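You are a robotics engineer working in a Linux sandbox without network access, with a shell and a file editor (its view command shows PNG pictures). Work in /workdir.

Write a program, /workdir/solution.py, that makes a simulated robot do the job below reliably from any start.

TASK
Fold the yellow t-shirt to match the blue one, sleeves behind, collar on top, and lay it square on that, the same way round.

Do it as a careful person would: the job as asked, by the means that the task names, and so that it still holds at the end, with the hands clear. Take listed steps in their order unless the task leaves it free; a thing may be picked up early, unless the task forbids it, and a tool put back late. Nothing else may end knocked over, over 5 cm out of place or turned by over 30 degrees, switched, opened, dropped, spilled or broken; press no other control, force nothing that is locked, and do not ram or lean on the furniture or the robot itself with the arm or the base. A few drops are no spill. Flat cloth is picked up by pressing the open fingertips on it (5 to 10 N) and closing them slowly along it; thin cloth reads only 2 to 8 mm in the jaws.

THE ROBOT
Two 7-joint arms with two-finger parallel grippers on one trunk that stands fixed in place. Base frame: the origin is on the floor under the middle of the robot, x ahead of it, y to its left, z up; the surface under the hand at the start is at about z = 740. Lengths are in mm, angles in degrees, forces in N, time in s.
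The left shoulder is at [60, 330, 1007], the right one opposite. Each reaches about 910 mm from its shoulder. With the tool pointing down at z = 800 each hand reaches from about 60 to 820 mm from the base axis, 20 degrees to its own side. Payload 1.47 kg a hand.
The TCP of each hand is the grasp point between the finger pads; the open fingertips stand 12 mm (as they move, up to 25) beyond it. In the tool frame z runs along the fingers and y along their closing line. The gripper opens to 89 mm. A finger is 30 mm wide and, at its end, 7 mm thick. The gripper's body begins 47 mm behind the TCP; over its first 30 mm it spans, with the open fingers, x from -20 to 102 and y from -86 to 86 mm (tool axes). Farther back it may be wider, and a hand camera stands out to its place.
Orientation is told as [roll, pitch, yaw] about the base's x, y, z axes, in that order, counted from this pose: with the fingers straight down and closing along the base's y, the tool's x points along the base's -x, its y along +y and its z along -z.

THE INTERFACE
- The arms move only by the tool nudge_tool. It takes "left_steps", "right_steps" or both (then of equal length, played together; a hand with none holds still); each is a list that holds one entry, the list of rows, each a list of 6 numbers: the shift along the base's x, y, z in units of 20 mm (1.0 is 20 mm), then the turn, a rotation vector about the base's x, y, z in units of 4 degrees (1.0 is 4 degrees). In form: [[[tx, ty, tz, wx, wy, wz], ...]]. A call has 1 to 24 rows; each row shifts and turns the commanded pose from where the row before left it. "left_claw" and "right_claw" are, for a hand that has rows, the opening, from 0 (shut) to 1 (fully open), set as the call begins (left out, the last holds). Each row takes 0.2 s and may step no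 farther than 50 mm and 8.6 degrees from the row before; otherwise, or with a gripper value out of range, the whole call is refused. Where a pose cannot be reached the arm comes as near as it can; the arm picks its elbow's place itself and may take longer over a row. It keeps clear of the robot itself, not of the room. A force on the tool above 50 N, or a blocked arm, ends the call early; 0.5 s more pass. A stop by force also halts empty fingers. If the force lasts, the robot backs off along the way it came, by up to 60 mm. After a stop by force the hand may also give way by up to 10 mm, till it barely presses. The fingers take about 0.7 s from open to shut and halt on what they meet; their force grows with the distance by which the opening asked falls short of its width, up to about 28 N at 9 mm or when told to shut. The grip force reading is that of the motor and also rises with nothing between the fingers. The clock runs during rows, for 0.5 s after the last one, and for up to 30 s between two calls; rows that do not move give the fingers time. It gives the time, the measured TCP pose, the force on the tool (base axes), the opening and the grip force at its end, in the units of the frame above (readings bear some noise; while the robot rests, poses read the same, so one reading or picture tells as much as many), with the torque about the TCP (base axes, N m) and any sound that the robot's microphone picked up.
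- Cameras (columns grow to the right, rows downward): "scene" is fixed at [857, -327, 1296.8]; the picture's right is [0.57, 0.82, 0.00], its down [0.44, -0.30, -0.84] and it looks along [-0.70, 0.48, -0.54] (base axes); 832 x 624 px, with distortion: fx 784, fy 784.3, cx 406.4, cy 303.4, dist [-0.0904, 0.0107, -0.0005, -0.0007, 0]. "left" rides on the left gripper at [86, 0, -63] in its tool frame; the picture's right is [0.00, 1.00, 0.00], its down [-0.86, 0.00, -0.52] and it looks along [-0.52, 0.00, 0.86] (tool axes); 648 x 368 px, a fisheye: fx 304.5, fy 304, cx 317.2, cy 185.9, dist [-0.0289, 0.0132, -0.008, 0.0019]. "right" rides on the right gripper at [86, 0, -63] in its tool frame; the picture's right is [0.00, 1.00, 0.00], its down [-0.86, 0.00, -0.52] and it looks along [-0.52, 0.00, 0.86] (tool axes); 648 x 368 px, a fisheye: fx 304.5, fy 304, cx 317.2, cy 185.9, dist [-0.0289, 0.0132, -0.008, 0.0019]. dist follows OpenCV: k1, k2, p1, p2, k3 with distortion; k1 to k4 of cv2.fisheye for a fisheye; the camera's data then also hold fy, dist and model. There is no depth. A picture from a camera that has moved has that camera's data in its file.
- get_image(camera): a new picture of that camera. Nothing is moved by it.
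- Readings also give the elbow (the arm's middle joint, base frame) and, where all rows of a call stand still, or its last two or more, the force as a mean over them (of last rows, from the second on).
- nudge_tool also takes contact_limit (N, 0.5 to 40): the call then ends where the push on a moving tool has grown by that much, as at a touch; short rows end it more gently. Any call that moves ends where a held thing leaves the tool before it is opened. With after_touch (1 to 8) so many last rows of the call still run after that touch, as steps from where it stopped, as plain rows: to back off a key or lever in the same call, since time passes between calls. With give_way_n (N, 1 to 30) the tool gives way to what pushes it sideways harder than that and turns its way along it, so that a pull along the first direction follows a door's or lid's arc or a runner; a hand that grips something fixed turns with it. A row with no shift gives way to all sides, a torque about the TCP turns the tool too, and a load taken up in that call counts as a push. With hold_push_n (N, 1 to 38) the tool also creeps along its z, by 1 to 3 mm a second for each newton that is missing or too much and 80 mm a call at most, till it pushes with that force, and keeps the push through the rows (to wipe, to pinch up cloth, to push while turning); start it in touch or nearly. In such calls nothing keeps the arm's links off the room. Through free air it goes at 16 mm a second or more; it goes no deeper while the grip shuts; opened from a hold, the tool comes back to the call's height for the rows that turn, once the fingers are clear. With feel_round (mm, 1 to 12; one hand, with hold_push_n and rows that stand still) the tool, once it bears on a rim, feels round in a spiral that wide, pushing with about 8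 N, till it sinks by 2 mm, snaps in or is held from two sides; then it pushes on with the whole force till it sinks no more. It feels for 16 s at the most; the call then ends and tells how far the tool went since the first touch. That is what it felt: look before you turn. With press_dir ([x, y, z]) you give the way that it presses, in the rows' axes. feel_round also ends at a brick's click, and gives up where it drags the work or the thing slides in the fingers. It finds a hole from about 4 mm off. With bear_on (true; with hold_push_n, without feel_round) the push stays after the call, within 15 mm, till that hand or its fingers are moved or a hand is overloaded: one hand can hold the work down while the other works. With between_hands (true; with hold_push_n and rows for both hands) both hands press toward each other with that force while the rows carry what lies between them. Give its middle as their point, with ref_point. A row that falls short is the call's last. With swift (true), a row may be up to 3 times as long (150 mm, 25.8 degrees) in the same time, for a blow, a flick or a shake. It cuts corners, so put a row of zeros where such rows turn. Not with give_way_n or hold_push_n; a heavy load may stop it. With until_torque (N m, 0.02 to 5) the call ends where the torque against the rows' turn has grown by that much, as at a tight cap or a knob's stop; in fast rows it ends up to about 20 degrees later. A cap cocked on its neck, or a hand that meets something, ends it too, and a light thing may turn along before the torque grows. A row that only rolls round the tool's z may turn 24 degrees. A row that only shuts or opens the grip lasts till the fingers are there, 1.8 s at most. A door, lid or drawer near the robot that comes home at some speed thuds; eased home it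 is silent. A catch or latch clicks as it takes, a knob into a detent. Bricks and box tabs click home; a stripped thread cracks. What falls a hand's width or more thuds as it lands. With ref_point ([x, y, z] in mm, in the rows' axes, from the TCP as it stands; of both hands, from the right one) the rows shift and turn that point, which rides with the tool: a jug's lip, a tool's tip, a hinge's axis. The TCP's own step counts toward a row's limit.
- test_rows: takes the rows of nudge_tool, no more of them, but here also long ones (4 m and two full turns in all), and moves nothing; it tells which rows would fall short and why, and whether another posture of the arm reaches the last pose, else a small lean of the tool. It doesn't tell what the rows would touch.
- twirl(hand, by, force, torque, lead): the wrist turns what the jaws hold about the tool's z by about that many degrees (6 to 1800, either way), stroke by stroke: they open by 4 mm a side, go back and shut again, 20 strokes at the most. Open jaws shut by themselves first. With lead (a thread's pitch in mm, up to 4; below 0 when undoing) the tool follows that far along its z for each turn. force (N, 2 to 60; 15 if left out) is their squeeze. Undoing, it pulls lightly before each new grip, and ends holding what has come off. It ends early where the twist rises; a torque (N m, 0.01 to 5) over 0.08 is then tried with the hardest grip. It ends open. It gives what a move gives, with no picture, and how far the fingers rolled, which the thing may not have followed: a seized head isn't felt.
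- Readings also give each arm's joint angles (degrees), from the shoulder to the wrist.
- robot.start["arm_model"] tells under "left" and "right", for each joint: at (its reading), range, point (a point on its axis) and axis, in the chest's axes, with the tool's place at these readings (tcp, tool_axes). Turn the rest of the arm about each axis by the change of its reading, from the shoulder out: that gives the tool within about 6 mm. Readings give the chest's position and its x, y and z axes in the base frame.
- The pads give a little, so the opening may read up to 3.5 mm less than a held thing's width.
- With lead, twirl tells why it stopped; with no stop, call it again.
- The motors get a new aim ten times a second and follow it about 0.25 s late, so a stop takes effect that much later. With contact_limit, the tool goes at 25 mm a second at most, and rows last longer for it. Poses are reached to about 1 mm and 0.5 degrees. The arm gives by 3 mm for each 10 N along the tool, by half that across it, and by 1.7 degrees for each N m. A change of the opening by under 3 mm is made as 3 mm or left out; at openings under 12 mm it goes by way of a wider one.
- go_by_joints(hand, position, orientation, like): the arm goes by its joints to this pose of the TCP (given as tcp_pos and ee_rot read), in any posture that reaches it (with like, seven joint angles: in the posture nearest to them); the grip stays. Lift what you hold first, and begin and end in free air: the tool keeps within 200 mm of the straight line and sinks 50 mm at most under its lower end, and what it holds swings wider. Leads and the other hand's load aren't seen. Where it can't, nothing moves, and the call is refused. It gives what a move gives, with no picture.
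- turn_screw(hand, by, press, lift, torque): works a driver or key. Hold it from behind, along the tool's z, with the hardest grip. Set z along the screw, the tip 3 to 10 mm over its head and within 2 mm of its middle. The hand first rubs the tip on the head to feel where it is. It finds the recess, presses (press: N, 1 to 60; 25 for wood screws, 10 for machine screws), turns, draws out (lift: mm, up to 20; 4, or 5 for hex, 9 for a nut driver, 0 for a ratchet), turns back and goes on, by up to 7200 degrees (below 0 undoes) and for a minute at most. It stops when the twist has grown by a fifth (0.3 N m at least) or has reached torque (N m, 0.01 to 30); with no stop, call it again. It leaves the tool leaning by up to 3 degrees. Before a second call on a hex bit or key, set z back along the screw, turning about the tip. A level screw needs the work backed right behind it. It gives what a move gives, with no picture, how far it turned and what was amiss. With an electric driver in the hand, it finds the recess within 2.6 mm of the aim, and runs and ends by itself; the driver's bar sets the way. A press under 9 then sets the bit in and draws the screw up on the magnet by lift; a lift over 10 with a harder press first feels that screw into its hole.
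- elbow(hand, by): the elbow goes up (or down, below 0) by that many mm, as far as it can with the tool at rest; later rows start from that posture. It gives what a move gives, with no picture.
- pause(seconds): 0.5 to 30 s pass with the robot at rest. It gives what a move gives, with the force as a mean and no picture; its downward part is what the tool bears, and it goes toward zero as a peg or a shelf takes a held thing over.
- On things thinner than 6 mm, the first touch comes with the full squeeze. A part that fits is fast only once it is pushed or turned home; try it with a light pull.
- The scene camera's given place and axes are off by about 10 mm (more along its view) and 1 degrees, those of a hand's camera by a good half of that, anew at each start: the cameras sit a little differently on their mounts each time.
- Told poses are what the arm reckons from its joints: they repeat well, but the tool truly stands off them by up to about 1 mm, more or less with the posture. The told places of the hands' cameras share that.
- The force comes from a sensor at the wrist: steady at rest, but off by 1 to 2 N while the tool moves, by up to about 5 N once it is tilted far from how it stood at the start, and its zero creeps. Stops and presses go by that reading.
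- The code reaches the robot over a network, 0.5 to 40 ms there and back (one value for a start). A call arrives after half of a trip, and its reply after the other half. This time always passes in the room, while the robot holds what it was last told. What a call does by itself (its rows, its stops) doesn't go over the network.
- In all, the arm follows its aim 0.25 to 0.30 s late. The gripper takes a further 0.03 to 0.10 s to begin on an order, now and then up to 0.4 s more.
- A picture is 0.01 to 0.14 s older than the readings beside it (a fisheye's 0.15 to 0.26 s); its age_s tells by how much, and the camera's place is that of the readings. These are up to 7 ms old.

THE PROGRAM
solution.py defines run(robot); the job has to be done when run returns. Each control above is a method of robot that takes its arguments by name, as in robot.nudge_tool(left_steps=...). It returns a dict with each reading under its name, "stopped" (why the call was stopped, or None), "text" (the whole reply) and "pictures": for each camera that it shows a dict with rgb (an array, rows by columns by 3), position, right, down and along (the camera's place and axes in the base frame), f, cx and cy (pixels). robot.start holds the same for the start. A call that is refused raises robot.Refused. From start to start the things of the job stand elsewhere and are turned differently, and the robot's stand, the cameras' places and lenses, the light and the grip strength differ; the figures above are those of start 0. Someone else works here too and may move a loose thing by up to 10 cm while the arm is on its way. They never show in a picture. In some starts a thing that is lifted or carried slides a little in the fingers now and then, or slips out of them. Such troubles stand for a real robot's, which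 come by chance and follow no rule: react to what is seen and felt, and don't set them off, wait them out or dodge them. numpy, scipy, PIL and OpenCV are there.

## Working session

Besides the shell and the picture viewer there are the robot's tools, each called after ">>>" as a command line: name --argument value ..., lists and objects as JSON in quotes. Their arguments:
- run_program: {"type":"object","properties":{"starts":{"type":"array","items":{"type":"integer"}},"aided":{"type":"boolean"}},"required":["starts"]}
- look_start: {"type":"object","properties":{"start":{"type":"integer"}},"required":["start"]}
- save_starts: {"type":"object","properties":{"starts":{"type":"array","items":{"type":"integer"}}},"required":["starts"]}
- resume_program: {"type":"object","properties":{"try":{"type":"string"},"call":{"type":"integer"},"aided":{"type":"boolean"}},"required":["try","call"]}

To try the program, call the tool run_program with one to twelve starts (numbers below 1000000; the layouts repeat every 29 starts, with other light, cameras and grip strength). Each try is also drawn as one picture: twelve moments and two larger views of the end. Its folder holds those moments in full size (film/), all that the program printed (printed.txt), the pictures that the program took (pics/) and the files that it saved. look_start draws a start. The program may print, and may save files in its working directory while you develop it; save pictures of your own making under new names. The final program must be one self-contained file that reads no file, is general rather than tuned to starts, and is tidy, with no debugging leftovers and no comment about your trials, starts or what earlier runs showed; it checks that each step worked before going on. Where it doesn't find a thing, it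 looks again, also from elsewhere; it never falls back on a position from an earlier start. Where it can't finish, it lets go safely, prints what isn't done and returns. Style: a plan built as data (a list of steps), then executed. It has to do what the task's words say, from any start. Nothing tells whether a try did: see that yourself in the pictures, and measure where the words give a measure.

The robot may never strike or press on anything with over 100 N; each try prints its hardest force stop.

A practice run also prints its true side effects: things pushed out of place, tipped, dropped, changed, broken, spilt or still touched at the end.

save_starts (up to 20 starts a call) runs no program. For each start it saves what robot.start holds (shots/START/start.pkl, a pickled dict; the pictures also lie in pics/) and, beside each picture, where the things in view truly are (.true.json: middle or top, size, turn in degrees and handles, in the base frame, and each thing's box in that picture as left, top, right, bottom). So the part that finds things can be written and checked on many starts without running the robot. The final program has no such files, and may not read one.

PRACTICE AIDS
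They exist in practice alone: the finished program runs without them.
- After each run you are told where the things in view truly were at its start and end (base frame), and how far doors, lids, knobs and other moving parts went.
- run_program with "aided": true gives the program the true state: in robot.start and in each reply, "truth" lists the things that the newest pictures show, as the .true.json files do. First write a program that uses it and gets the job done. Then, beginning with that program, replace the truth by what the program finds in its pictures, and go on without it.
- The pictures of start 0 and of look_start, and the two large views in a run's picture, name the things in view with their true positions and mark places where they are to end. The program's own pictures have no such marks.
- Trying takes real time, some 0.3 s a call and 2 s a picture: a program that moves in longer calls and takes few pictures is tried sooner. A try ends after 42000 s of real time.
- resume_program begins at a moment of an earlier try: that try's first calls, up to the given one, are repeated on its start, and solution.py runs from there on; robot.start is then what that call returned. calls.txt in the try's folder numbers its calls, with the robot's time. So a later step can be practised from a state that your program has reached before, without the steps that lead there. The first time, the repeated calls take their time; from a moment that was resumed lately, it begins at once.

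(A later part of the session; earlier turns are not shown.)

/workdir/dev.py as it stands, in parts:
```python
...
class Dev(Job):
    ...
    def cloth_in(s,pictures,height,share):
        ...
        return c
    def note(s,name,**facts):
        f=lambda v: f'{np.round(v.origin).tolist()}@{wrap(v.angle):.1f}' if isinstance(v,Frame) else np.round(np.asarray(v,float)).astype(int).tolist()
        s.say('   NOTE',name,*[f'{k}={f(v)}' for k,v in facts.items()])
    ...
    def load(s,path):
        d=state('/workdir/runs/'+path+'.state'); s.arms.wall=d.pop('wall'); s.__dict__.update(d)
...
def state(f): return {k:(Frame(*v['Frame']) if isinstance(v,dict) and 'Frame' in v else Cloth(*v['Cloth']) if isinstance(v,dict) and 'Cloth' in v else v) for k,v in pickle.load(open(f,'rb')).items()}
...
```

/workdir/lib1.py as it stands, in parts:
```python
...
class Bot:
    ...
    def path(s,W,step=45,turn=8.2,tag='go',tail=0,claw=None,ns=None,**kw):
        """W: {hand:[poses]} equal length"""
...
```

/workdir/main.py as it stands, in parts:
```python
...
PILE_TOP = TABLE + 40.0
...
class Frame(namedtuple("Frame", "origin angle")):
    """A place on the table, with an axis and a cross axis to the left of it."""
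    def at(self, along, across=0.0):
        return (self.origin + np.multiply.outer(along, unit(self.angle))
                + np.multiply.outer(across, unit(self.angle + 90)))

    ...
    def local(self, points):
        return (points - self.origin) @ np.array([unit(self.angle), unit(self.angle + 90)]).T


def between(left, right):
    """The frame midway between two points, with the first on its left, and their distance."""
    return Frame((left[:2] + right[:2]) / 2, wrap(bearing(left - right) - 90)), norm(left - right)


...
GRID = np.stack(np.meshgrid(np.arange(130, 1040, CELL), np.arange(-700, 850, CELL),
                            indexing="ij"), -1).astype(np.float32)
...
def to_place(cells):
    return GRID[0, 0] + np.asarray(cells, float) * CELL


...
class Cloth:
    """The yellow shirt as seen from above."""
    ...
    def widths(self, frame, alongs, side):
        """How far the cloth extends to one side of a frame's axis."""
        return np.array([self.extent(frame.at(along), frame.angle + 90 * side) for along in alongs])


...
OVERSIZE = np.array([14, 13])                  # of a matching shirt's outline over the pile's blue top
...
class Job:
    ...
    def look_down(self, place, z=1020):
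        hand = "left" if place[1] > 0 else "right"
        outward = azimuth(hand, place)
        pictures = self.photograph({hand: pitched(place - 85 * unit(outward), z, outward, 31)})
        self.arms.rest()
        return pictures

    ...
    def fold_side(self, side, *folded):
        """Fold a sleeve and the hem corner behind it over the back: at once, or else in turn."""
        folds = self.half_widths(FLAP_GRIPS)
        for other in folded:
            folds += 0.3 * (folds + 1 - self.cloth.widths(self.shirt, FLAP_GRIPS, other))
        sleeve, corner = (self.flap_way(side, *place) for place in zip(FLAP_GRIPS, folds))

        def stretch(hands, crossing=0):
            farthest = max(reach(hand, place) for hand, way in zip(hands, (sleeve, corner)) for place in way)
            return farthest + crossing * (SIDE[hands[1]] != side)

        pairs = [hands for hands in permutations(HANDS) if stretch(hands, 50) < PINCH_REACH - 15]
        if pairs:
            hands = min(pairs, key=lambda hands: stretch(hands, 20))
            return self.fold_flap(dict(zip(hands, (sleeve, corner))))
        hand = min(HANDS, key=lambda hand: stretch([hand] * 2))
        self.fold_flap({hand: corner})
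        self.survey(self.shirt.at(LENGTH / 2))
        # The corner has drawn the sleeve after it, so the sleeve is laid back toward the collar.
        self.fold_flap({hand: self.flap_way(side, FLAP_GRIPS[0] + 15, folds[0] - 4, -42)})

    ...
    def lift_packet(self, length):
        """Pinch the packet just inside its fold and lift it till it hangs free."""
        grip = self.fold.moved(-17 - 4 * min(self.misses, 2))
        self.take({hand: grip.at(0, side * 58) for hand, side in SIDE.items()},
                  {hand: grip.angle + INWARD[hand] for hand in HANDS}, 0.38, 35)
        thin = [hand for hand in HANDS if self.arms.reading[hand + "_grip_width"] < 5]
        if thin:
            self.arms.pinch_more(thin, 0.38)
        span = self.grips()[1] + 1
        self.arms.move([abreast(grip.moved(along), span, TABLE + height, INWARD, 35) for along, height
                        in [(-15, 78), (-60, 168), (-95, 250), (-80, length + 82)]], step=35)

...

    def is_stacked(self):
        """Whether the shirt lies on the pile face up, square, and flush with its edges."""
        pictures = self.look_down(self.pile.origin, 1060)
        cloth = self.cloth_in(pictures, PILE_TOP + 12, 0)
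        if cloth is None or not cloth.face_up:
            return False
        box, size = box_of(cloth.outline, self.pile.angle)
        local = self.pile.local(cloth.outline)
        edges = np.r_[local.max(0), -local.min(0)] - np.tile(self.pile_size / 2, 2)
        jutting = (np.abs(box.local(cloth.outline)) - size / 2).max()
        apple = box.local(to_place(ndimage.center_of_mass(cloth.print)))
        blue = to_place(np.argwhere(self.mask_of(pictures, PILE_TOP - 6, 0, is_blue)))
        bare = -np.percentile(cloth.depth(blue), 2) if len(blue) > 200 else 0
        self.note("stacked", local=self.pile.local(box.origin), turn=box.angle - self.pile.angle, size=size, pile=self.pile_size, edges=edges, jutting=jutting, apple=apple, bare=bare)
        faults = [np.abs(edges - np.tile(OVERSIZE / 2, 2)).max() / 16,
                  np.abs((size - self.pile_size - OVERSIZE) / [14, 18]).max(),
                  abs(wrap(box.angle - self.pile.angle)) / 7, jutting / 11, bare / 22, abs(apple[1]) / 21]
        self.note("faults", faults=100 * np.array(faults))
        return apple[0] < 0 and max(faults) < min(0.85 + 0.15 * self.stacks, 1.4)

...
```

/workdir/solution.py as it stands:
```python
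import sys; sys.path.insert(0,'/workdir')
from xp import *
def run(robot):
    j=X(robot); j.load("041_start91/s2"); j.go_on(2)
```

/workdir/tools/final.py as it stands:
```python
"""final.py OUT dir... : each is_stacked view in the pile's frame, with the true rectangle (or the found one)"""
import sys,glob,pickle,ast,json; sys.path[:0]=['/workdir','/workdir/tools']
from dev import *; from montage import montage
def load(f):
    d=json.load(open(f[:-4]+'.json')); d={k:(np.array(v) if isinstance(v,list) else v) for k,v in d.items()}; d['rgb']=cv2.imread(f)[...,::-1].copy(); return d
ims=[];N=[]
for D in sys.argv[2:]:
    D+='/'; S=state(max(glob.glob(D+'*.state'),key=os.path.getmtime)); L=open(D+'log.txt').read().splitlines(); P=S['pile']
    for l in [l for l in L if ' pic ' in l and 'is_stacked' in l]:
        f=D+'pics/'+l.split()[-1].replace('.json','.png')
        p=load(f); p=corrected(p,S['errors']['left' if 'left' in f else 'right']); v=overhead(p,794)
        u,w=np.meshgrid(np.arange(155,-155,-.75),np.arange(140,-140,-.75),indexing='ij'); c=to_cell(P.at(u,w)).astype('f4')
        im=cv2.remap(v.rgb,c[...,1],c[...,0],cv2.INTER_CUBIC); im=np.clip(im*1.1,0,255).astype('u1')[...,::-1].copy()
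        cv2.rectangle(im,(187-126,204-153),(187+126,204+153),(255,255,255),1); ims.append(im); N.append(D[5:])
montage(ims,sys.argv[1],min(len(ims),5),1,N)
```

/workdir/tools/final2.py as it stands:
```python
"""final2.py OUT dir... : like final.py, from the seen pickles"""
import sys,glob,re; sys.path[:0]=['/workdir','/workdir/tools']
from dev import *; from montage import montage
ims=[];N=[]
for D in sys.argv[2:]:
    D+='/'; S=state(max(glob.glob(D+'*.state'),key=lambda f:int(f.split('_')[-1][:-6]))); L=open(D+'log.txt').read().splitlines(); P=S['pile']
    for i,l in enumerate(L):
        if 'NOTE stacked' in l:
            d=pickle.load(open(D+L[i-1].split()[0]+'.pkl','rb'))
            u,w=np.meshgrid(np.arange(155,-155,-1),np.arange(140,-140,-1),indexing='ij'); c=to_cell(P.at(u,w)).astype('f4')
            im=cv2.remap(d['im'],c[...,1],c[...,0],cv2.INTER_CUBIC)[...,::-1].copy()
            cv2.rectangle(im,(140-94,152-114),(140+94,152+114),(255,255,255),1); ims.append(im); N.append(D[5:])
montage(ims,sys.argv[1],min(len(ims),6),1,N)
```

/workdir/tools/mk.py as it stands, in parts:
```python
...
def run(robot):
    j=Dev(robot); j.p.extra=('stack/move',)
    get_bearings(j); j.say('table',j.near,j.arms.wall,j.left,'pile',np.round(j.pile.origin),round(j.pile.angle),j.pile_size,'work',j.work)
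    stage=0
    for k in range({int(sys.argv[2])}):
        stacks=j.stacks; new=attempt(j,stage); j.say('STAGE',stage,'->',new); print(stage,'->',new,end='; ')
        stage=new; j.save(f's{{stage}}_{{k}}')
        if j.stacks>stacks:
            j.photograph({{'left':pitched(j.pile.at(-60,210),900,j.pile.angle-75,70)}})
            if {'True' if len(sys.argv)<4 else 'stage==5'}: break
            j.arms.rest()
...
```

View /workdir/runs/043_start91/film.png

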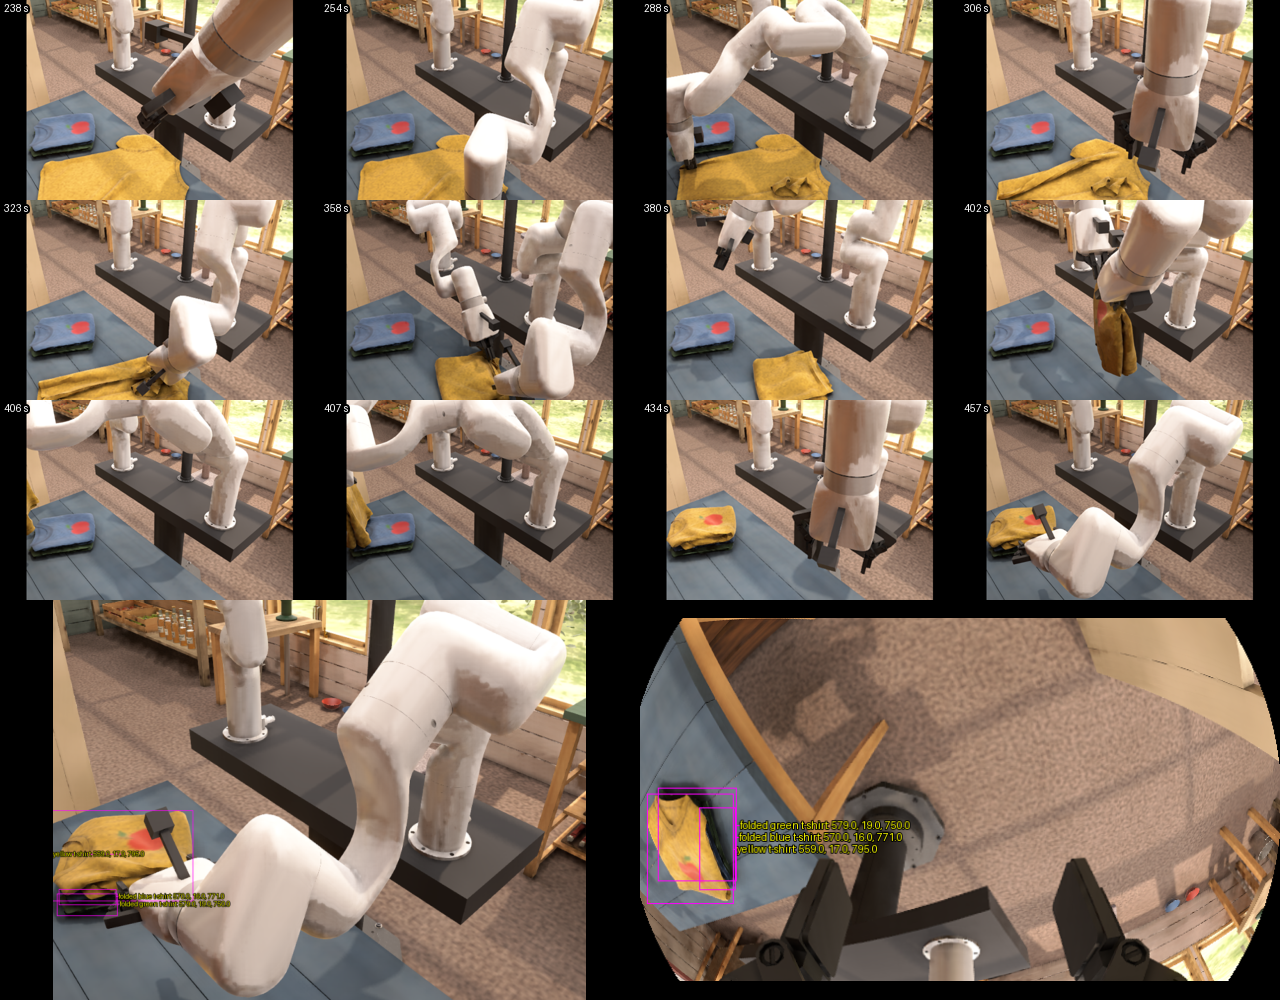

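View /tmp/f.png

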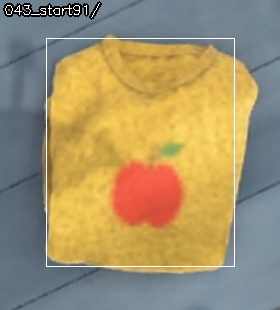

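```bash
cd /workdir && grep -H "NOTE stacked" runs/02[5-9]*/log.txt runs/03*/log.txt runs/04*/log.txt | sed 's/runs.//; s/.log.txt: *NOTE stacked//' | cut -c1-170; cat tools/corners.py; grep -A1 "pic stack/l" runs/043_start91/log.txt | grep TRUE | cut -c1-420
```

```text
025_start61 local=[-6, -2] turn=-1 size=[216, 177] pile=[218, 177] edges=[-6, 0, 5, 8] jutting=5 apple=[-48, 5] bare=0
025_start63 local=[-13, -3] turn=0 size=[215, 186] pile=[220, 178] edges=[-15, 4, 11, 10] jutting=4 apple=[-51, 3] bare=19
025_start76 local=[-9, 1] turn=-2 size=[221, 182] pile=[219, 179] edges=[-6, 2, 11, 6] jutting=2 apple=[-50, -7] bare=0
025_start82 local=[-11, -4] turn=2 size=[233, 199] pile=[222, 178] edges=[-6, 9, 15, 18] jutting=5 apple=[-43, 5] bare=0
026_start105 local=[-3, -3] turn=1 size=[247, 184] pile=[219, 177] edges=[11, 1, 16, 12] jutting=6 apple=[-36, 0] bare=0
026_start111 local=[-4, -8] turn=-4 size=[241, 179] pile=[222, 177] edges=[4, 0, 16, 16] jutting=7 apple=[-34, 9] bare=0
026_start89 local=[4, 4] turn=-3 size=[232, 196] pile=[217, 177] edges=[10, 20, 3, 10] jutting=7 apple=[-23, -14] bare=0
026_start91 local=[8, 4] turn=0 size=[220, 191] pile=[218, 176] edges=[10, 22, -7, 6] jutting=11 apple=[-21, -10] bare=0
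026_start95 local=[6, -5] turn=-2 size=[228, 182] pile=[218, 177] edges=[10, 0, -2, 11] jutting=3 apple=[-27, -9] bare=0
027_start91 local=[11, 3] turn=-7 size=[215, 210] pile=[218, 176] edges=[11, 22, -12, 20] jutting=8 apple=[-24, -25] bare=16
028_start89 local=[-1, -5] turn=-6 size=[239, 192] pile=[217, 177] edges=[7, 20, 8, 21] jutting=18 apple=[-39, -11] bare=21
043_start91 local=[-1, -2] turn=-9 size=[233, 196] pile=[218, 176] edges=[8, 8, 6, 27] jutting=4 apple=[-37, -11] bare=0
"""hem corners (along, across, z) through the stages, in the shirt's frame"""
import sys,re,ast,glob; sys.path.insert(0,'/workdir')
from main import *
def R(a): return ','.join(str(int(round(v))) for v in a)
for d in sys.argv[1:]:
    T=None; out=[]; F=None; hang=0; w=[]; strip=None
    for l in open(d+'/log.txt'):
        if 'TRUE' in l and 'yellow' in l:
            T=ast.literal_eval(l.split('TRUE ')[1])
            if hang in(1,4) and 'own_corners' in T: out.append(('hang ' if hang==1 else 'end ')+R([G.local(np.array(o[:2]))[1] for o in T['own_corners']]))
            if hang==4: break
        if 'press_and_close' in l: pw=re.findall(r'w([\d.]+)',l)
        if 'stack/move' in l and '|' in l:
            hang+=1; G=between(*[np.array(x.split()[:3],float) for x in l.split('|')[1:3]])[0]
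            if hang==1: out.append('w'+'/'.join(pw))
        m=re.search(r'NOTE (folded|packet) frame=\[(.*?), (.*?)\]@(\S+)',l)
        if m and T:
            O=np.array(T['own_corners'])[:2]
            if m[1]=='folded':
                F=Frame(np.array([float(m[2]),float(m[3])]),float(m[4])); W=[ast.literal_eval(x) for x in re.findall(r'(?:left|right)=(\[.*?\])',l)]
                out=[f'W {W[0][1]+W[1][1]},{W[0][4]+W[1][4]},{W[0][7]+W[1][7]} strip '+' '.join(R([*F.local(o[:2]),o[2]-740]) for o in O)]
            elif F is not None: out.append('w'+'/'.join(pw)+' pack '+' '.join(R([*F.local(o[:2]),o[2]-740]) for o in O))
    if hang: print(d[5:].replace('start',''),' | '.join(out))
   TRUE {'name': 'yellow t-shirt', 'centre': [470.0, 370.0, 958.0], 'corners': [[402.0, 314.0, 885.0], [449.0, 281.0, 921.0], [518.0, 442.0, 1020.0], [469.0, 470.0, 875.0]], 'top_z': 1065.0, 'own_corners': [[491.0, 432.0, 862.0], [451.0, 332.0, 862.0], [444.0, 320.0, 921.0], [477.0, 412.0, 936.0]], 'lies_open': 0.08, 'neck': [486.0, 349.0, 843.0]}
   TRUE {'name': 'yellow t-shirt', 'centre': [676.0, -37.0, 940.0], 'corners': [[603.0, -87.0, 870.0], [651.0, -123.0, 906.0], [726.0, 37.0, 1000.0], [673.0, 58.0, 853.0]], 'top_z': 1050.0, 'own_corners': [[699.0, 24.0, 840.0], [655.0, -77.0, 846.0], [646.0, -84.0, 903.0], [686.0, 3.0, 915.0]], 'lies_open': 0.08, 'neck': [694.0, -63.0, 826.0]}
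   TRUE {'name': 'yellow t-shirt', 'centre': [647.0, -22.0, 879.0], 'corners': [[572.0, -75.0, 810.0], [625.0, -110.0, 845.0], [699.0, 50.0, 939.0], [644.0, 80.0, 796.0]], 'top_z': 988.0, 'own_corners': [[672.0, 41.0, 784.0], [615.0, -55.0, 785.0], [616.0, -60.0, 833.0], [651.0, 20.0, 851.0]], 'lies_open': 0.1, 'neck': [672.0, -49.0, 765.0]}
   TRUE {'name': 'yellow t-shirt', 'centre': [561.0, 16.0, 796.0], 'corners': [[455.0, -20.0, 789.0], [620.0, -119.0, 774.0], [689.0, 52.0, 787.0], [523.0, 134.0, 802.0]], 'top_z': 822.0, 'own_corners': [[666.0, 47.0, 785.0], [600.0, -58.0, 788.0], [571.0, -43.0, 797.0], [597.0, 41.0, 787.0]], 'lies_open': 0.28, 'neck': [665.0, -54.0, 782.0]}
```

```bash
cd /workdir && cat > tools/skew.py <<'E'
"""neck's lateral offset through the stack step"""
import sys,re,ast,glob; sys.path.insert(0,'/workdir')
from main import *
def R(a): return ','.join(str(int(round(v))) for v in a)
for d in sys.argv[1:]:
    T=None; out=[]; F=B=None; G=None; want=0; blue=None
    for l in open(d+'/log.txt'):
        if 'TRUE' in l and 'yellow' in l:
            T=ast.literal_eval(l.split('TRUE ')[1])
            if want and 'neck' in T: out.append(f"[n{G.local(np.array(T['neck'][:2]))[1]:.0f} h{G.local(np.mean(T['own_corners'][:2],0)[:2])[1]:.0f}]")
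            want=0
        if 'TRUE' in l and 'blue' in l: blue=ast.literal_eval(l.split('TRUE ')[1])
        if '|' in l and 'stack' in l:
            want=0; G=between(*[np.array(x.split()[:3],float) for x in l.split('|')[1:3]])[0]
            if 'press_and_close' in l: pw=re.findall(r'w([\d.]+)',l); G0=G
        if re.search(r'pic stack/(\w+/)?move',l): want=1
        m=re.search(r'NOTE (folded|packet) frame=\[(.*?), (.*?)\]@(\S+)',l)
        if m and T:
            X=Frame(np.array([float(m[2]),float(m[3])]),float(m[4]))
            if m[1]=='folded': F=X
            elif F is not None:
                B=X; out=[f"dang {B.angle-F.angle:.1f} {re.search('fold=(.*?]) ',l)[1]} neck {B.local(np.array(T['neck'][:2]))[1]:.0f} hem "+' '.join(R(B.local(np.array(o[:2]))) for o in T['own_corners'][:2])]
        if 'NOTE stacked' in l and B is not None:
            P=Frame(np.array(blue['centre'][:2]),blue['yaw']+90) if blue else None
            print(d[5:].replace('start',''),' '.join(out),'w'+'/'.join(pw),'grip',R([B.local(G0.origin)[1],G0.angle-B.angle]),'final neck',P and R(P.local(np.array(T['neck'][:2]))),re.search(r'turn=\S+',l)[0]); break
E
python3 tools/skew.py runs/02[2-8]_* runs/043*
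```

```text
022_1 dang -1.5 [206, 206, 205] neck 2 hem -101,10 -88,-45 [n15 h-1] [n10 h-10] [n13 h-7] [n7 h-6] [n6 h-7] w7.2/6.7 grip 1,2 final neck 83,9 turn=1
022_11 dang 1.0 [197, 200, 200] neck -4 hem -99,19 -106,-29 [n10 h12] [n4 h0] [n6 h4] [n8 h5] [n5 h5] w8.9/7.6 grip 1,1 final neck 55,4 turn=-4
022_17 dang 1.0 [202, 204, 200] neck -8 hem -87,44 -104,-42 [n15 h22] [n4 h14] [n5 h14] [n9 h17] [n7 h15] w7.6/7.6 grip 1,1 final neck 97,9 turn=5
022_18 dang -7.0 [211, 211, 207] neck -9 hem -74,53 -108,-51 [n-3 h15] [n-6 h9] [n-2 h3] [n-5 h1] [n-9 h0] w6.4/6.4 grip 1,1 final neck 54,-8 turn=-11
022_22 dang 5.5 [200, 204, 204] neck -4 hem -99,27 -98,-29 [n-8 h-2] [n-11 h-3] [n-7 h1] [n-14 h2] [n-6 h8] w7.7/4.5 grip 0,1 final neck 87,-7 turn=3
022_6 dang 4.0 [204, 204, 205] neck 3 hem -106,11 -100,-30 [n-8 h1] [n-19 h-8] [n-19 h-11] [n-16 h-15] [n-16 h-13] w7.2/6.8 grip -1,0 final neck 87,-9 turn=-6
023_32 dang 0.5 [208, 208, 202] neck -17 hem -95,20 -91,-49 [n-22 h9] [n-23 h-3] [n-29 h2] [n-25 h4] w6.0/6.8 grip 0,-1 final neck 99,-20 turn=-3
023_33 dang 5.0 [202, 205, 206] neck 7 hem -104,42 -86,-9 [n-0 h25] [n-6 h18] [n-9 h25] [n-7 h28] w6.8/6.8 grip 1,0 final neck 99,-7 turn=-3
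023_47 dang 1.5 [209, 208, 208] neck -2 hem -105,26 -95,-25 [n7 h4] [n3 h0] [n7 h-7] [n8 h-6] w6.8/5.2 grip 0,0 final neck 92,1 turn=4
023_53 dang 2.0 [204, 203, 205] neck -4 hem -103,13 -103,-18 [n16 h9] [n14 h3] [n11 h-4] [n16 h-2] w7.2/6.4 grip -1,1 final neck 82,19 turn=-4
025_61 dang -3.5 [200, 200, 200] neck -2 hem -94,21 -94,-18 [n5 h19] [n-1 h4] [n-1 h0] [n3 h0] w6.8/7.2 grip 1,0 final neck 91,3 turn=-1
025_63 dang 1.0 [201, 204, 204] neck -1 hem -108,16 -103,-9 [n-12 h6] [n-12 h6] [n-12 h6] [n-12 h7] w6.8/6.8 grip 0,0 final neck 81,-19 turn=0
025_76 dang 1.5 [203, 205, 204] neck -6 hem -99,10 -93,-23 [n-6 h11] [n-10 h2] [n-16 h3] [n-8 h3] w8.4/7.6 grip -1,0 final neck 90,-12 turn=-2
025_82 dang -1.0 [205, 210, 205] neck 4 hem -100,8 -85,-23 [n-8 h28] [n-13 h24] [n-20 h15] [n-12 h19] w7.2/7.2 grip -1,1 final neck 91,-11 turn=2
026_105 dang 2.0 [227, 228, 225] neck -5 hem -66,3 -84,-56 [n-1 h-5] [n-3 h-10] [n-6 h-13] [n-9 h-10] w7.2/5.6 grip -1,0 final neck 113,-14 turn=1
026_111 dang -1.5 [226, 226, 226] neck -8 hem -73,5 -78,-19 [n3 h-10] [n-4 h-20] [n-7 h-24] [n-8 h-35] w7.2/6.0 grip 0,0 final neck 110,-8 turn=-4
026_89 dang 1.5 [224, 228, 227] neck -9 hem -68,25 -83,-21 [n-8 h18] [n-10 h19] [n-11 h20] [n-12 h24] w6.8/8.1 grip 1,-1 final neck 120,-11 turn=-3
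026_91 dang 2.5 [217, 222, 219] neck -4 hem -71,16 -73,-17 [n-1 h20] [n-5 h18] [n-5 h21] [n1 h30] w6.9/7.6 grip 1,-1 final neck 122,4 turn=0
026_95 dang 1.5 [221, 222, 221] neck -7 hem -78,15 -84,-27 [n-14 h-6] [n-20 h-15] [n-18 h-12] [n-27 h-16] w5.5/7.6 grip 0,0 final neck 121,-21 turn=-2
043_91 dang 0.5 [205, 210, 209] neck -8 hem -94,19 -96,-17 [n-11 h13] [n-15 h10] [n-13 h13] [n-20 h10] w7.1/8.5 grip 0,-1 final neck 115,-18 turn=-9
```

```bash
cd /workdir && python3 tools/final2.py /tmp/f.png runs/025_start{61,63,76,82} runs/026_start{105,111,89,91,95} runs/027* runs/028* runs/043*
```

```text
(no output)
```

View /tmp/f.png

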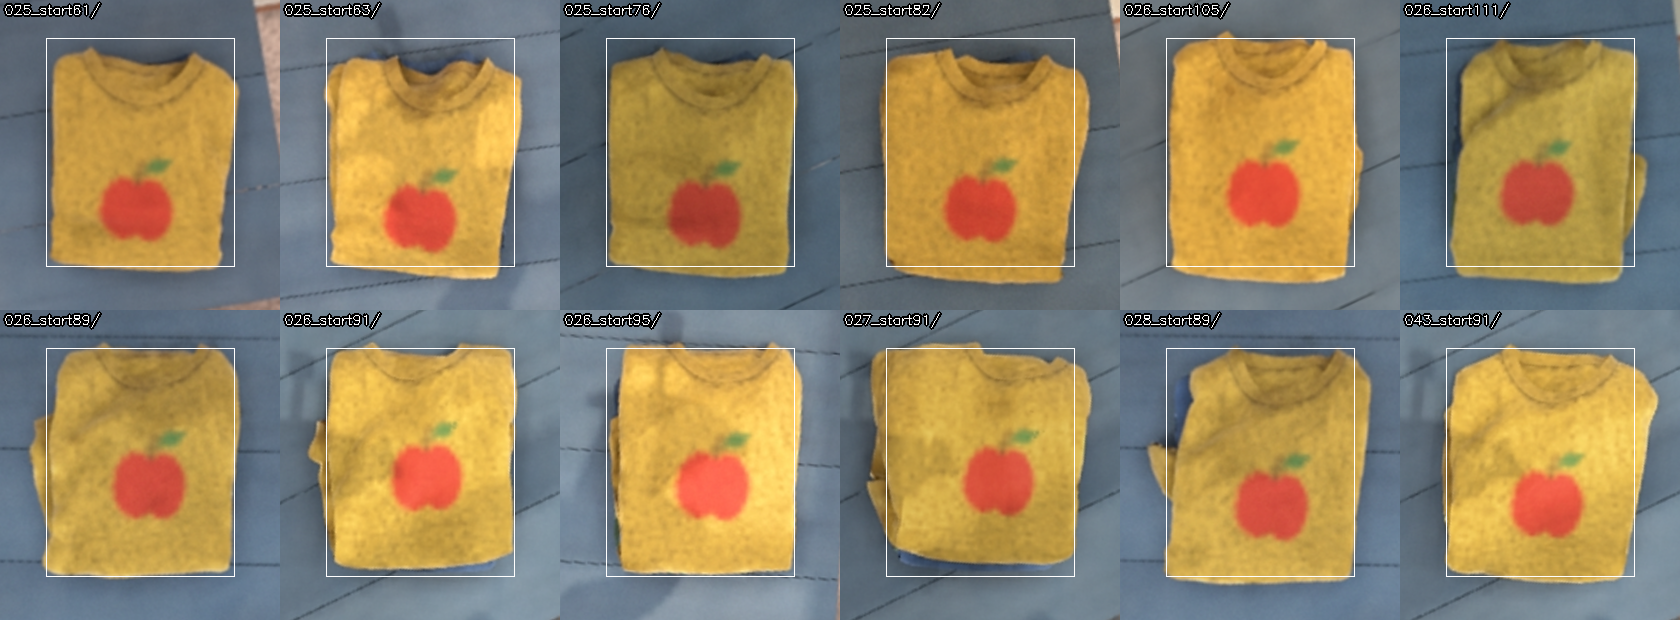

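```bash
cd /workdir && python3 - <<'E'
import sys; sys.path.insert(0,'tools'); from ed import *
s=open(J).read(); a=s.index('    def is_stacked('); b=s.index('    def note(')
new='''    def untidiness(self, cloth):
        """The worst fault of the shirt on the pile, as a share of what is allowed."""
        local = self.pile.local(cloth.outline)
        edges = np.array([local.max(0), -local.min(0)]) - (self.pile_size + OVERSIZE) / 2
        alongs = np.linspace(local[:, 0].min() + 28, local[:, 0].max() - 55, 30)
        left, right = (cloth.widths(self.pile, alongs, side) for side in (1, -1))
        jutting = max(np.max(side - np.linspace(side[0], side[-1], len(side))) for side in (left, right))
        slant = np.degrees(np.polyfit(alongs, (left - right) / 2, 1)[0])
        self.note("stacked", edges=edges, size=edges.sum(0), jutting=jutting, taper=np.ptp(left + right), turn=slant)
        return max(np.abs(edges).max() / 21, np.abs(edges.sum(0)).max() / 21, jutting / 13,
                   np.ptp(left + right) / 34, abs(slant) / 8)

    def is_stacked(self):
        """Whether the shirt lies on the pile face up, the same way round, square and flush."""
        cloth = self.cloth_in(self.look_down(self.pile.origin, 1060), PILE_TOP + 12, 0)
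        return (cloth is not None and cloth.face_up
                and self.pile.local(to_place(ndimage.center_of_mass(cloth.print)))[0] < 0
                and self.untidiness(cloth) < min(0.92 + 0.08 * self.stacks, 1.3))

'''
open('/tmp/new_check.txt','w').write(new)
E
cat > /tmp/ev.py <<'E'
import sys,glob,re,textwrap; sys.path[:0]=['/workdir','/workdir/tools']
from dev import *
exec(textwrap.dedent(open('/tmp/new_check.txt').read()))
class Q:
    def note(s,n,**k): s.k={a:np.round(np.asarray(b,float)).astype(int).tolist() for a,b in k.items()}
for D in sys.argv[1:]:
    D+='/'; S=state(max(glob.glob(D+'*.state'),key=lambda f:int(f.split('_')[-1][:-6]))); L=open(D+'log.txt').read().splitlines()
    for i,l in enumerate(L):
        if 'NOTE stacked' in l:
            d=pickle.load(open(D+L[i-1].split()[0]+'.pkl','rb')); q=Q(); q.__dict__.update(S)
            u=untidiness(q,Cloth(d['outline'],np.zeros(GRID.shape[:2],bool))); print(D[5:],round(u,2),q.k)
E
python3 /tmp/ev.py runs/025_start{61,63,76,82} runs/026_start{105,111,89,91,95} runs/027* runs/028* runs/043*
```

```text
025_start61/ 0.68 {'edges': [[-13, -6], [-2, 1]], 'size': [-14, -5], 'jutting': 1, 'taper': 17, 'turn': -4}
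025_start63/ 1.03 {'edges': [[-22, -2], [4, 4]], 'size': [-18, 2], 'jutting': 3, 'taper': 24, 'turn': -4}
025_start76/ 0.64 {'edges': [[-13, -5], [4, -1]], 'size': [-10, -6], 'jutting': 0, 'taper': 13, 'turn': -1}
025_start82/ 0.91 {'edges': [[-13, 3], [8, 11]], 'size': [-6, 14], 'jutting': 3, 'taper': 31, 'turn': -4}
026_start105/ 0.9 {'edges': [[4, -5], [9, 6]], 'size': [13, 0], 'jutting': 12, 'taper': 19, 'turn': -1}
026_start111/ 1.29 {'edges': [[-3, -7], [9, 9]], 'size': [5, 2], 'jutting': 17, 'taper': 19, 'turn': -3}
026_start89/ 1.71 {'edges': [[3, 14], [-4, 3]], 'size': [-2, 17], 'jutting': 22, 'taper': 22, 'turn': -1}
026_start91/ 1.49 {'edges': [[3, 15], [-14, -1]], 'size': [-11, 14], 'jutting': 19, 'taper': 20, 'turn': 1}
026_start95/ 0.67 {'edges': [[3, -6], [-9, 5]], 'size': [-6, -2], 'jutting': 9, 'taper': 14, 'turn': -1}
027_start91/ 1.4 {'edges': [[4, 16], [-19, 14]], 'size': [-16, 29], 'jutting': 12, 'taper': 27, 'turn': -2}
028_start89/ 2.63 {'edges': [[0, 14], [1, 14]], 'size': [1, 28], 'jutting': 34, 'taper': 38, 'turn': -6}
043_start91/ 1.06 {'edges': [[1, 2], [-1, 20]], 'size': [0, 22], 'jutting': 7, 'taper': 27, 'turn': -5}
```

```bash
cd /workdir && python3 - <<'E'
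import sys; sys.path.insert(0,'tools'); from ed import *
s=open(J).read(); a=s.index('    def is_stacked('); b=s.index('    def note(')
open(J,'w').write(s[:a]+open('/tmp/new_check.txt').read()+s[b:])
sub(J,'grip.at(0, side * 58)','grip.at(0, side * 65)')
sub(J,'folds[0] - 4, -42','folds[0] - 7, -42')
sub('/workdir/tools/mk.py',"j.p.extra=('stack/move',)","j.p.extra=('stack/lift_packet/move','stack/lay_on_pile/move')")
E
python3 tools/mk.py dev 15 redo && timeout 500 python3 tools/t1.py 4 18 | tail
```

```text
4 table 349 pile [566.  18.] -28 work Frame(origin=array([359., 420.]), angle=-25) 15
True
30
18 table 283 pile [ 615. -327.] -26 work Frame(origin=array([323.,   0.]), angle=0) 12
True
27
```

>>> run_program --starts '[133,118,140,126,128,131,136,144,129,139,143,132]' --aided true

```text
start 133: the program ran to its end; ended at 438 s after 200 calls; force stops 0; side effects: none; picture: runs/044_start133/film.png
truly, at the start (base frame, mm): yellow t-shirt middle [377.0, 361.0, 766.0], its own corners (two of the hem, then the upper outer ends) [[393.0, 352.0, 741.0], [368.0, 414.0, 741.0], [351.0, 453.0, 745.0], [432.0, 279.0, 741.0]], the middle of its top edge [392.0, 475.0, 741.0], 24% lying open; folded blue t-shirt middle [461.0, 21.0, 771.0], turned -73.0 degrees; folded green t-shirt middle [470.0, 32.0, 750.0], turned -75.0 degrees
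truly, at the end (base frame, mm): yellow t-shirt middle [454.0, 14.0, 797.0], its own corners (two of the hem, then the upper outer ends) [[503.0, 100.0, 787.0], [519.0, 13.0, 784.0], [504.0, -25.0, 806.0], [489.0, 54.0, 792.0]], the middle of its top edge [571.0, 31.0, 783.0], 28% lying open; folded blue t-shirt middle [461.0, 21.0, 771.0], turned -73.0 degrees; folded green t-shirt middle [470.0, 32.0, 750.0], turned -75.0 degrees
0 -> 0; 0 -> 0; 0 -> 1; 1 -> 2; 2 -> 3; 3 -> 4; 4 -> 5;

start 118: the program ran to its end; ended at 626 s after 283 calls; force stops 0; side effects: none; picture: runs/044_start118/film.png
truly, at the start (base frame, mm): yellow t-shirt middle [601.0, 139.0, 766.0], its own corners (two of the hem, then the upper outer ends) [[617.0, 128.0, 741.0], [598.0, 192.0, 741.0], [585.0, 232.0, 745.0], [647.0, 52.0, 741.0]], the middle of its top edge [629.0, 250.0, 741.0], 24% lying open; folded blue t-shirt middle [584.0, -102.0, 771.0], turned -90.0 degrees; folded green t-shirt middle [594.0, -100.0, 750.0], turned -93.0 degrees
truly, at the end (base frame, mm): yellow t-shirt middle [576.0, -100.0, 796.0], its own corners (two of the hem, then the upper outer ends) [[655.0, -26.0, 784.0], [642.0, -175.0, 791.0], [634.0, -111.0, 785.0], [596.0, -97.0, 787.0]], the middle of its top edge [700.0, -91.0, 782.0], 31% lying open; folded blue t-shirt middle [583.0, -105.0, 771.0], turned -91.0 degrees; folded green t-shirt middle [593.0, -102.0, 750.0], turned -93.0 degrees
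0 -> 0; 0 -> 0; 0 -> 0; 0 -> 0; 0 -> 0; 0 -> 1; 1 -> 2; 2 -> 3; 3 -> 4; 4 -> 5;

start 140: the program ran to its end; ended at 406 s after 198 calls; force stops 0; side effects: none; picture: runs/044_start140/film.png
truly, at the start (base frame, mm): yellow t-shirt middle [489.0, -6.0, 766.0], its own corners (two of the hem, then the upper outer ends) [[507.0, -12.0, 741.0], [470.0, 43.0, 741.0], [446.0, 78.0, 745.0], [559.0, -76.0, 741.0]], the middle of its top edge [482.0, 108.0, 741.0], 24% lying open; folded blue t-shirt middle [546.0, -421.0, 771.0], turned -100.0 degrees; folded green t-shirt middle [556.0, -424.0, 750.0], turned -102.0 degrees
truly, at the end (base frame, mm): yellow t-shirt middle [520.0, -420.0, 799.0], its own corners (two of the hem, then the upper outer ends) [[601.0, -388.0, 784.0], [576.0, -455.0, 784.0], [583.0, -439.0, 792.0], [559.0, -427.0, 793.0]], the middle of its top edge [633.0, -453.0, 783.0], 27% lying open; folded blue t-shirt middle [546.0, -421.0, 771.0], turned -100.0 degrees; folded green t-shirt middle [556.0, -424.0, 750.0], turned -102.0 degrees
0 -> 0; 0 -> 0; 0 -> 1; 1 -> 2; 2 -> 3; 3 -> 4; 4 -> 5;

start 126: the program ran to its end; ended at 398 s after 192 calls; force stops 0; side effects: none; picture: runs/044_start126/film.png
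truly, at the start (base frame, mm): yellow t-shirt middle [461.0, 65.0, 766.0], its own corners (two of the hem, then the upper outer ends) [[477.0, 53.0, 741.0], [460.0, 118.0, 741.0], [449.0, 159.0, 745.0], [504.0, -25.0, 741.0]], the middle of its top edge [493.0, 175.0, 741.0], 24% lying open; folded blue t-shirt middle [559.0, -288.0, 771.0], turned -95.0 degrees; folded green t-shirt middle [569.0, -290.0, 750.0], turned -98.0 degrees
truly, at the end (base frame, mm): yellow t-shirt middle [548.0, -282.0, 796.0], its own corners (two of the hem, then the upper outer ends) [[636.0, -250.0, 789.0], [624.0, -326.0, 784.0], [597.0, -355.0, 805.0], [559.0, -251.0, 791.0]], the middle of its top edge [658.0, -282.0, 783.0], 26% lying open; folded blue t-shirt middle [559.0, -288.0, 771.0], turned -95.0 degrees; folded green t-shirt middle [569.0, -290.0, 750.0], turned -98.0 degrees
0 -> 0; 0 -> 0; 0 -> 1; 1 -> 2; 2 -> 3; 3 -> 4; 4 -> 5;

start 128: the program ran to its end; ended at 421 s after 198 calls; force stops 0; side effects: none; picture: runs/044_start128/film.png
truly, at the start (base frame, mm): yellow t-shirt middle [495.0, -65.0, 766.0], its own corners (two of the hem, then the upper outer ends) [[512.0, -73.0, 741.0], [480.0, -14.0, 741.0], [460.0, 23.0, 745.0], [558.0, -141.0, 741.0]], the middle of its top edge [499.0, 50.0, 741.0], 24% lying open; folded blue t-shirt middle [446.0, -332.0, 771.0], turned -105.0 degrees; folded green t-shirt middle [455.0, -332.0, 750.0], turned -108.0 degrees
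truly, at the end (base frame, mm): yellow t-shirt middle [432.0, -324.0, 797.0], its own corners (two of the hem, then the upper outer ends) [[527.0, -288.0, 786.0], [487.0, -372.0, 786.0], [448.0, -360.0, 791.0], [471.0, -301.0, 790.0]], the middle of its top edge [550.0, -358.0, 783.0], 29% lying open; folded blue t-shirt middle [446.0, -332.0, 771.0], turned -105.0 degrees; folded green t-shirt middle [455.0, -332.0, 750.0], turned -108.0 degrees
0 -> 0; 0 -> 0; 0 -> 1; 1 -> 2; 2 -> 3; 3 -> 4; 4 -> 5;

start 131: the program ran to its end; ended at 401 s after 190 calls; force stops 0; side effects: none; picture: runs/044_start131/film.png
truly, at the start (base frame, mm): yellow t-shirt middle [610.0, 197.0, 766.0], its own corners (two of the hem, then the upper outer ends) [[628.0, 191.0, 741.0], [592.0, 247.0, 741.0], [568.0, 282.0, 745.0], [679.0, 127.0, 741.0]], the middle of its top edge [605.0, 312.0, 741.0], 24% lying open; folded blue t-shirt middle [571.0, -156.0, 771.0], turned -72.0 degrees; folded green t-shirt middle [580.0, -145.0, 750.0], turned -74.0 degrees
truly, at the end (base frame, mm): yellow t-shirt middle [562.0, -161.0, 796.0], its own corners (two of the hem, then the upper outer ends) [[632.0, -101.0, 785.0], [648.0, -180.0, 785.0], [596.0, -193.0, 792.0], [596.0, -101.0, 799.0]], the middle of its top edge [678.0, -139.0, 783.0], 28% lying open; folded blue t-shirt middle [571.0, -156.0, 771.0], turned -72.0 degrees; folded green t-shirt middle [580.0, -145.0, 750.0], turned -74.0 degrees
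0 -> 0; 0 -> 0; 0 -> 1; 1 -> 2; 2 -> 3; 3 -> 4; 4 -> 5;

start 136: the program ran to its end; ended at 423 s after 197 calls; force stops 0; side effects: none; picture: runs/044_start136/film.png
truly, at the start (base frame, mm): yellow t-shirt middle [479.0, -66.0, 766.0], its own corners (two of the hem, then the upper outer ends) [[497.0, -72.0, 741.0], [460.0, -17.0, 741.0], [436.0, 18.0, 745.0], [550.0, -135.0, 741.0]], the middle of its top edge [471.0, 48.0, 741.0], 24% lying open; folded blue t-shirt middle [434.0, -356.0, 771.0], turned -114.0 degrees; folded green t-shirt middle [443.0, -351.0, 750.0], turned -116.0 degrees
truly, at the end (base frame, mm): yellow t-shirt middle [424.0, -349.0, 796.0], its own corners (two of the hem, then the upper outer ends) [[518.0, -351.0, 787.0], [463.0, -441.0, 786.0], [440.0, -435.0, 806.0], [466.0, -339.0, 790.0]], the middle of its top edge [534.0, -396.0, 783.0], 29% lying open; folded blue t-shirt middle [434.0, -356.0, 771.0], turned -114.0 degrees; folded green t-shirt middle [443.0, -351.0, 750.0], turned -116.0 degrees
0 -> 0; 0 -> 0; 0 -> 1; 1 -> 2; 2 -> 3; 3 -> 4; 4 -> 5;

start 144: the program ran to its end; ended at 418 s after 191 calls; force stops 0; side effects: none; picture: runs/044_start144/film.png
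truly, at the start (base frame, mm): yellow t-shirt middle [406.0, 37.0, 766.0], its own corners (two of the hem, then the upper outer ends) [[421.0, 25.0, 741.0], [406.0, 90.0, 741.0], [395.0, 131.0, 745.0], [448.0, -53.0, 741.0]], the middle of its top edge [439.0, 147.0, 741.0], 24% lying open; folded blue t-shirt middle [528.0, -285.0, 771.0], turned -122.0 degrees; folded green t-shirt middle [536.0, -283.0, 750.0], turned -124.0 degrees
truly, at the end (base frame, mm): yellow t-shirt middle [521.0, -284.0, 798.0], its own corners (two of the hem, then the upper outer ends) [[601.0, -257.0, 804.0], [540.0, -355.0, 800.0], [516.0, -332.0, 802.0], [596.0, -276.0, 784.0]], the middle of its top edge [602.0, -374.0, 783.0], 29% lying open; folded blue t-shirt middle [528.0, -285.0, 771.0], turned -122.0 degrees; folded green t-shirt middle [536.0, -283.0, 750.0], turned -124.0 degrees
0 -> 0; 0 -> 0; 0 -> 1; 1 -> 2; 2 -> 3; 3 -> 4; 4 -> 5;

start 129: the program ran to its end; ended at 425 s after 193 calls; force stops 0; side effects: none; picture: runs/044_start129/film.png
truly, at the start (base frame, mm): yellow t-shirt middle [453.0, 136.0, 766.0], its own corners (two of the hem, then the upper outer ends) [[472.0, 135.0, 741.0], [422.0, 180.0, 741.0], [390.0, 207.0, 745.0], [538.0, 86.0, 741.0]], the middle of its top edge [418.0, 245.0, 741.0], 24% lying open; folded blue t-shirt middle [544.0, -167.0, 771.0], turned -111.0 degrees; folded green t-shirt middle [553.0, -163.0, 750.0], turned -114.0 degrees
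truly, at the end (base frame, mm): yellow t-shirt middle [535.0, -165.0, 796.0], its own corners (two of the hem, then the upper outer ends) [[635.0, -130.0, 787.0], [581.0, -228.0, 793.0], [549.0, -226.0, 794.0], [588.0, -144.0, 787.0]], the middle of its top edge [638.0, -219.0, 786.0], 28% lying open; folded blue t-shirt middle [544.0, -167.0, 771.0], turned -111.0 degrees; folded green t-shirt middle [553.0, -163.0, 750.0], turned -114.0 degrees
0 -> 0; 0 -> 0; 0 -> 1; 1 -> 2; 2 -> 3; 3 -> 4; 4 -> 5;

start 139: the program ran to its end; ended at 446 s after 205 calls; force stops 0; side effects: none; picture: runs/044_start139/film.png
truly, at the start (base frame, mm): yellow t-shirt middle [502.0, 34.0, 766.0], its own corners (two of the hem, then the upper outer ends) [[517.0, 22.0, 741.0], [505.0, 88.0, 741.0], [497.0, 129.0, 745.0], [539.0, -57.0, 741.0]], the middle of its top edge [542.0, 142.0, 741.0], 24% lying open; folded blue t-shirt middle [421.0, -223.0, 771.0], turned -84.0 degrees; folded green t-shirt middle [433.0, -215.0, 750.0], turned -87.0 degrees
truly, at the end (base frame, mm): yellow t-shirt middle [411.0, -220.0, 797.0], its own corners (two of the hem, then the upper outer ends) [[475.0, -177.0, 790.0], [491.0, -254.0, 788.0], [449.0, -226.0, 792.0], [470.0, -233.0, 805.0]], the middle of its top edge [530.0, -208.0, 783.0], 29% lying open; folded blue t-shirt middle [420.0, -224.0, 771.0], turned -85.0 degrees; folded green t-shirt middle [432.0, -216.0, 750.0], turned -87.0 degrees
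0 -> 0; 0 -> 0; 0 -> 1; 1 -> 2; 2 -> 3; 3 -> 4; 4 -> 5;

start 143: the program ran to its end; ended at 399 s after 197 calls; force stops 0; side effects: none; picture: runs/044_start143/film.png
truly, at the start (base frame, mm): yellow t-shirt middle [533.0, -47.0, 766.0], its own corners (two of the hem, then the upper outer ends) [[549.0, -56.0, 741.0], [524.0, 6.0, 741.0], [508.0, 45.0, 745.0], [587.0, -129.0, 741.0]], the middle of its top edge [550.0, 67.0, 741.0], 24% lying open; folded blue t-shirt middle [489.0, -380.0, 771.0], turned -80.0 degrees; folded green t-shirt middle [500.0, -368.0, 750.0], turned -83.0 degrees
truly, at the end (base frame, mm): yellow t-shirt middle [476.0, -378.0, 796.0], its own corners (two of the hem, then the upper outer ends) [[547.0, -308.0, 784.0], [564.0, -409.0, 786.0], [497.0, -436.0, 791.0], [490.0, -337.0, 791.0]], the middle of its top edge [589.0, -349.0, 784.0], 28% lying open; folded blue t-shirt middle [489.0, -380.0, 771.0], turned -80.0 degrees; folded green t-shirt middle [500.0, -368.0, 750.0], turned -83.0 degrees
0 -> 0; 0 -> 0; 0 -> 1; 1 -> 2; 2 -> 3; 3 -> 4; 4 -> 5;

start 132: the program ran to its end; ended at 419 s after 199 calls; force stops 0; side effects: none; picture: runs/044_start132/film.png
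truly, at the start (base frame, mm): yellow t-shirt middle [507.0, -21.0, 766.0], its own corners (two of the hem, then the upper outer ends) [[522.0, -32.0, 741.0], [504.0, 32.0, 741.0], [493.0, 73.0, 745.0], [551.0, -109.0, 741.0]], the middle of its top edge [537.0, 90.0, 741.0], 24% lying open; folded blue t-shirt middle [598.0, -318.0, 771.0], turned -92.0 degrees; folded green t-shirt middle [608.0, -317.0, 750.0], turned -94.0 degrees
truly, at the end (base frame, mm): yellow t-shirt middle [584.0, -320.0, 798.0], its own corners (two of the hem, then the upper outer ends) [[655.0, -240.0, 794.0], [650.0, -367.0, 790.0], [622.0, -360.0, 791.0], [617.0, -287.0, 794.0]], the middle of its top edge [702.0, -329.0, 783.0], 29% lying open; folded blue t-shirt middle [598.0, -318.0, 771.0], turned -92.0 degrees; folded green t-shirt middle [608.0, -317.0, 750.0], turned -94.0 degrees
0 -> 0; 0 -> 0; 0 -> 1; 1 -> 2; 2 -> 3; 3 -> 4; 4 -> 5;
```

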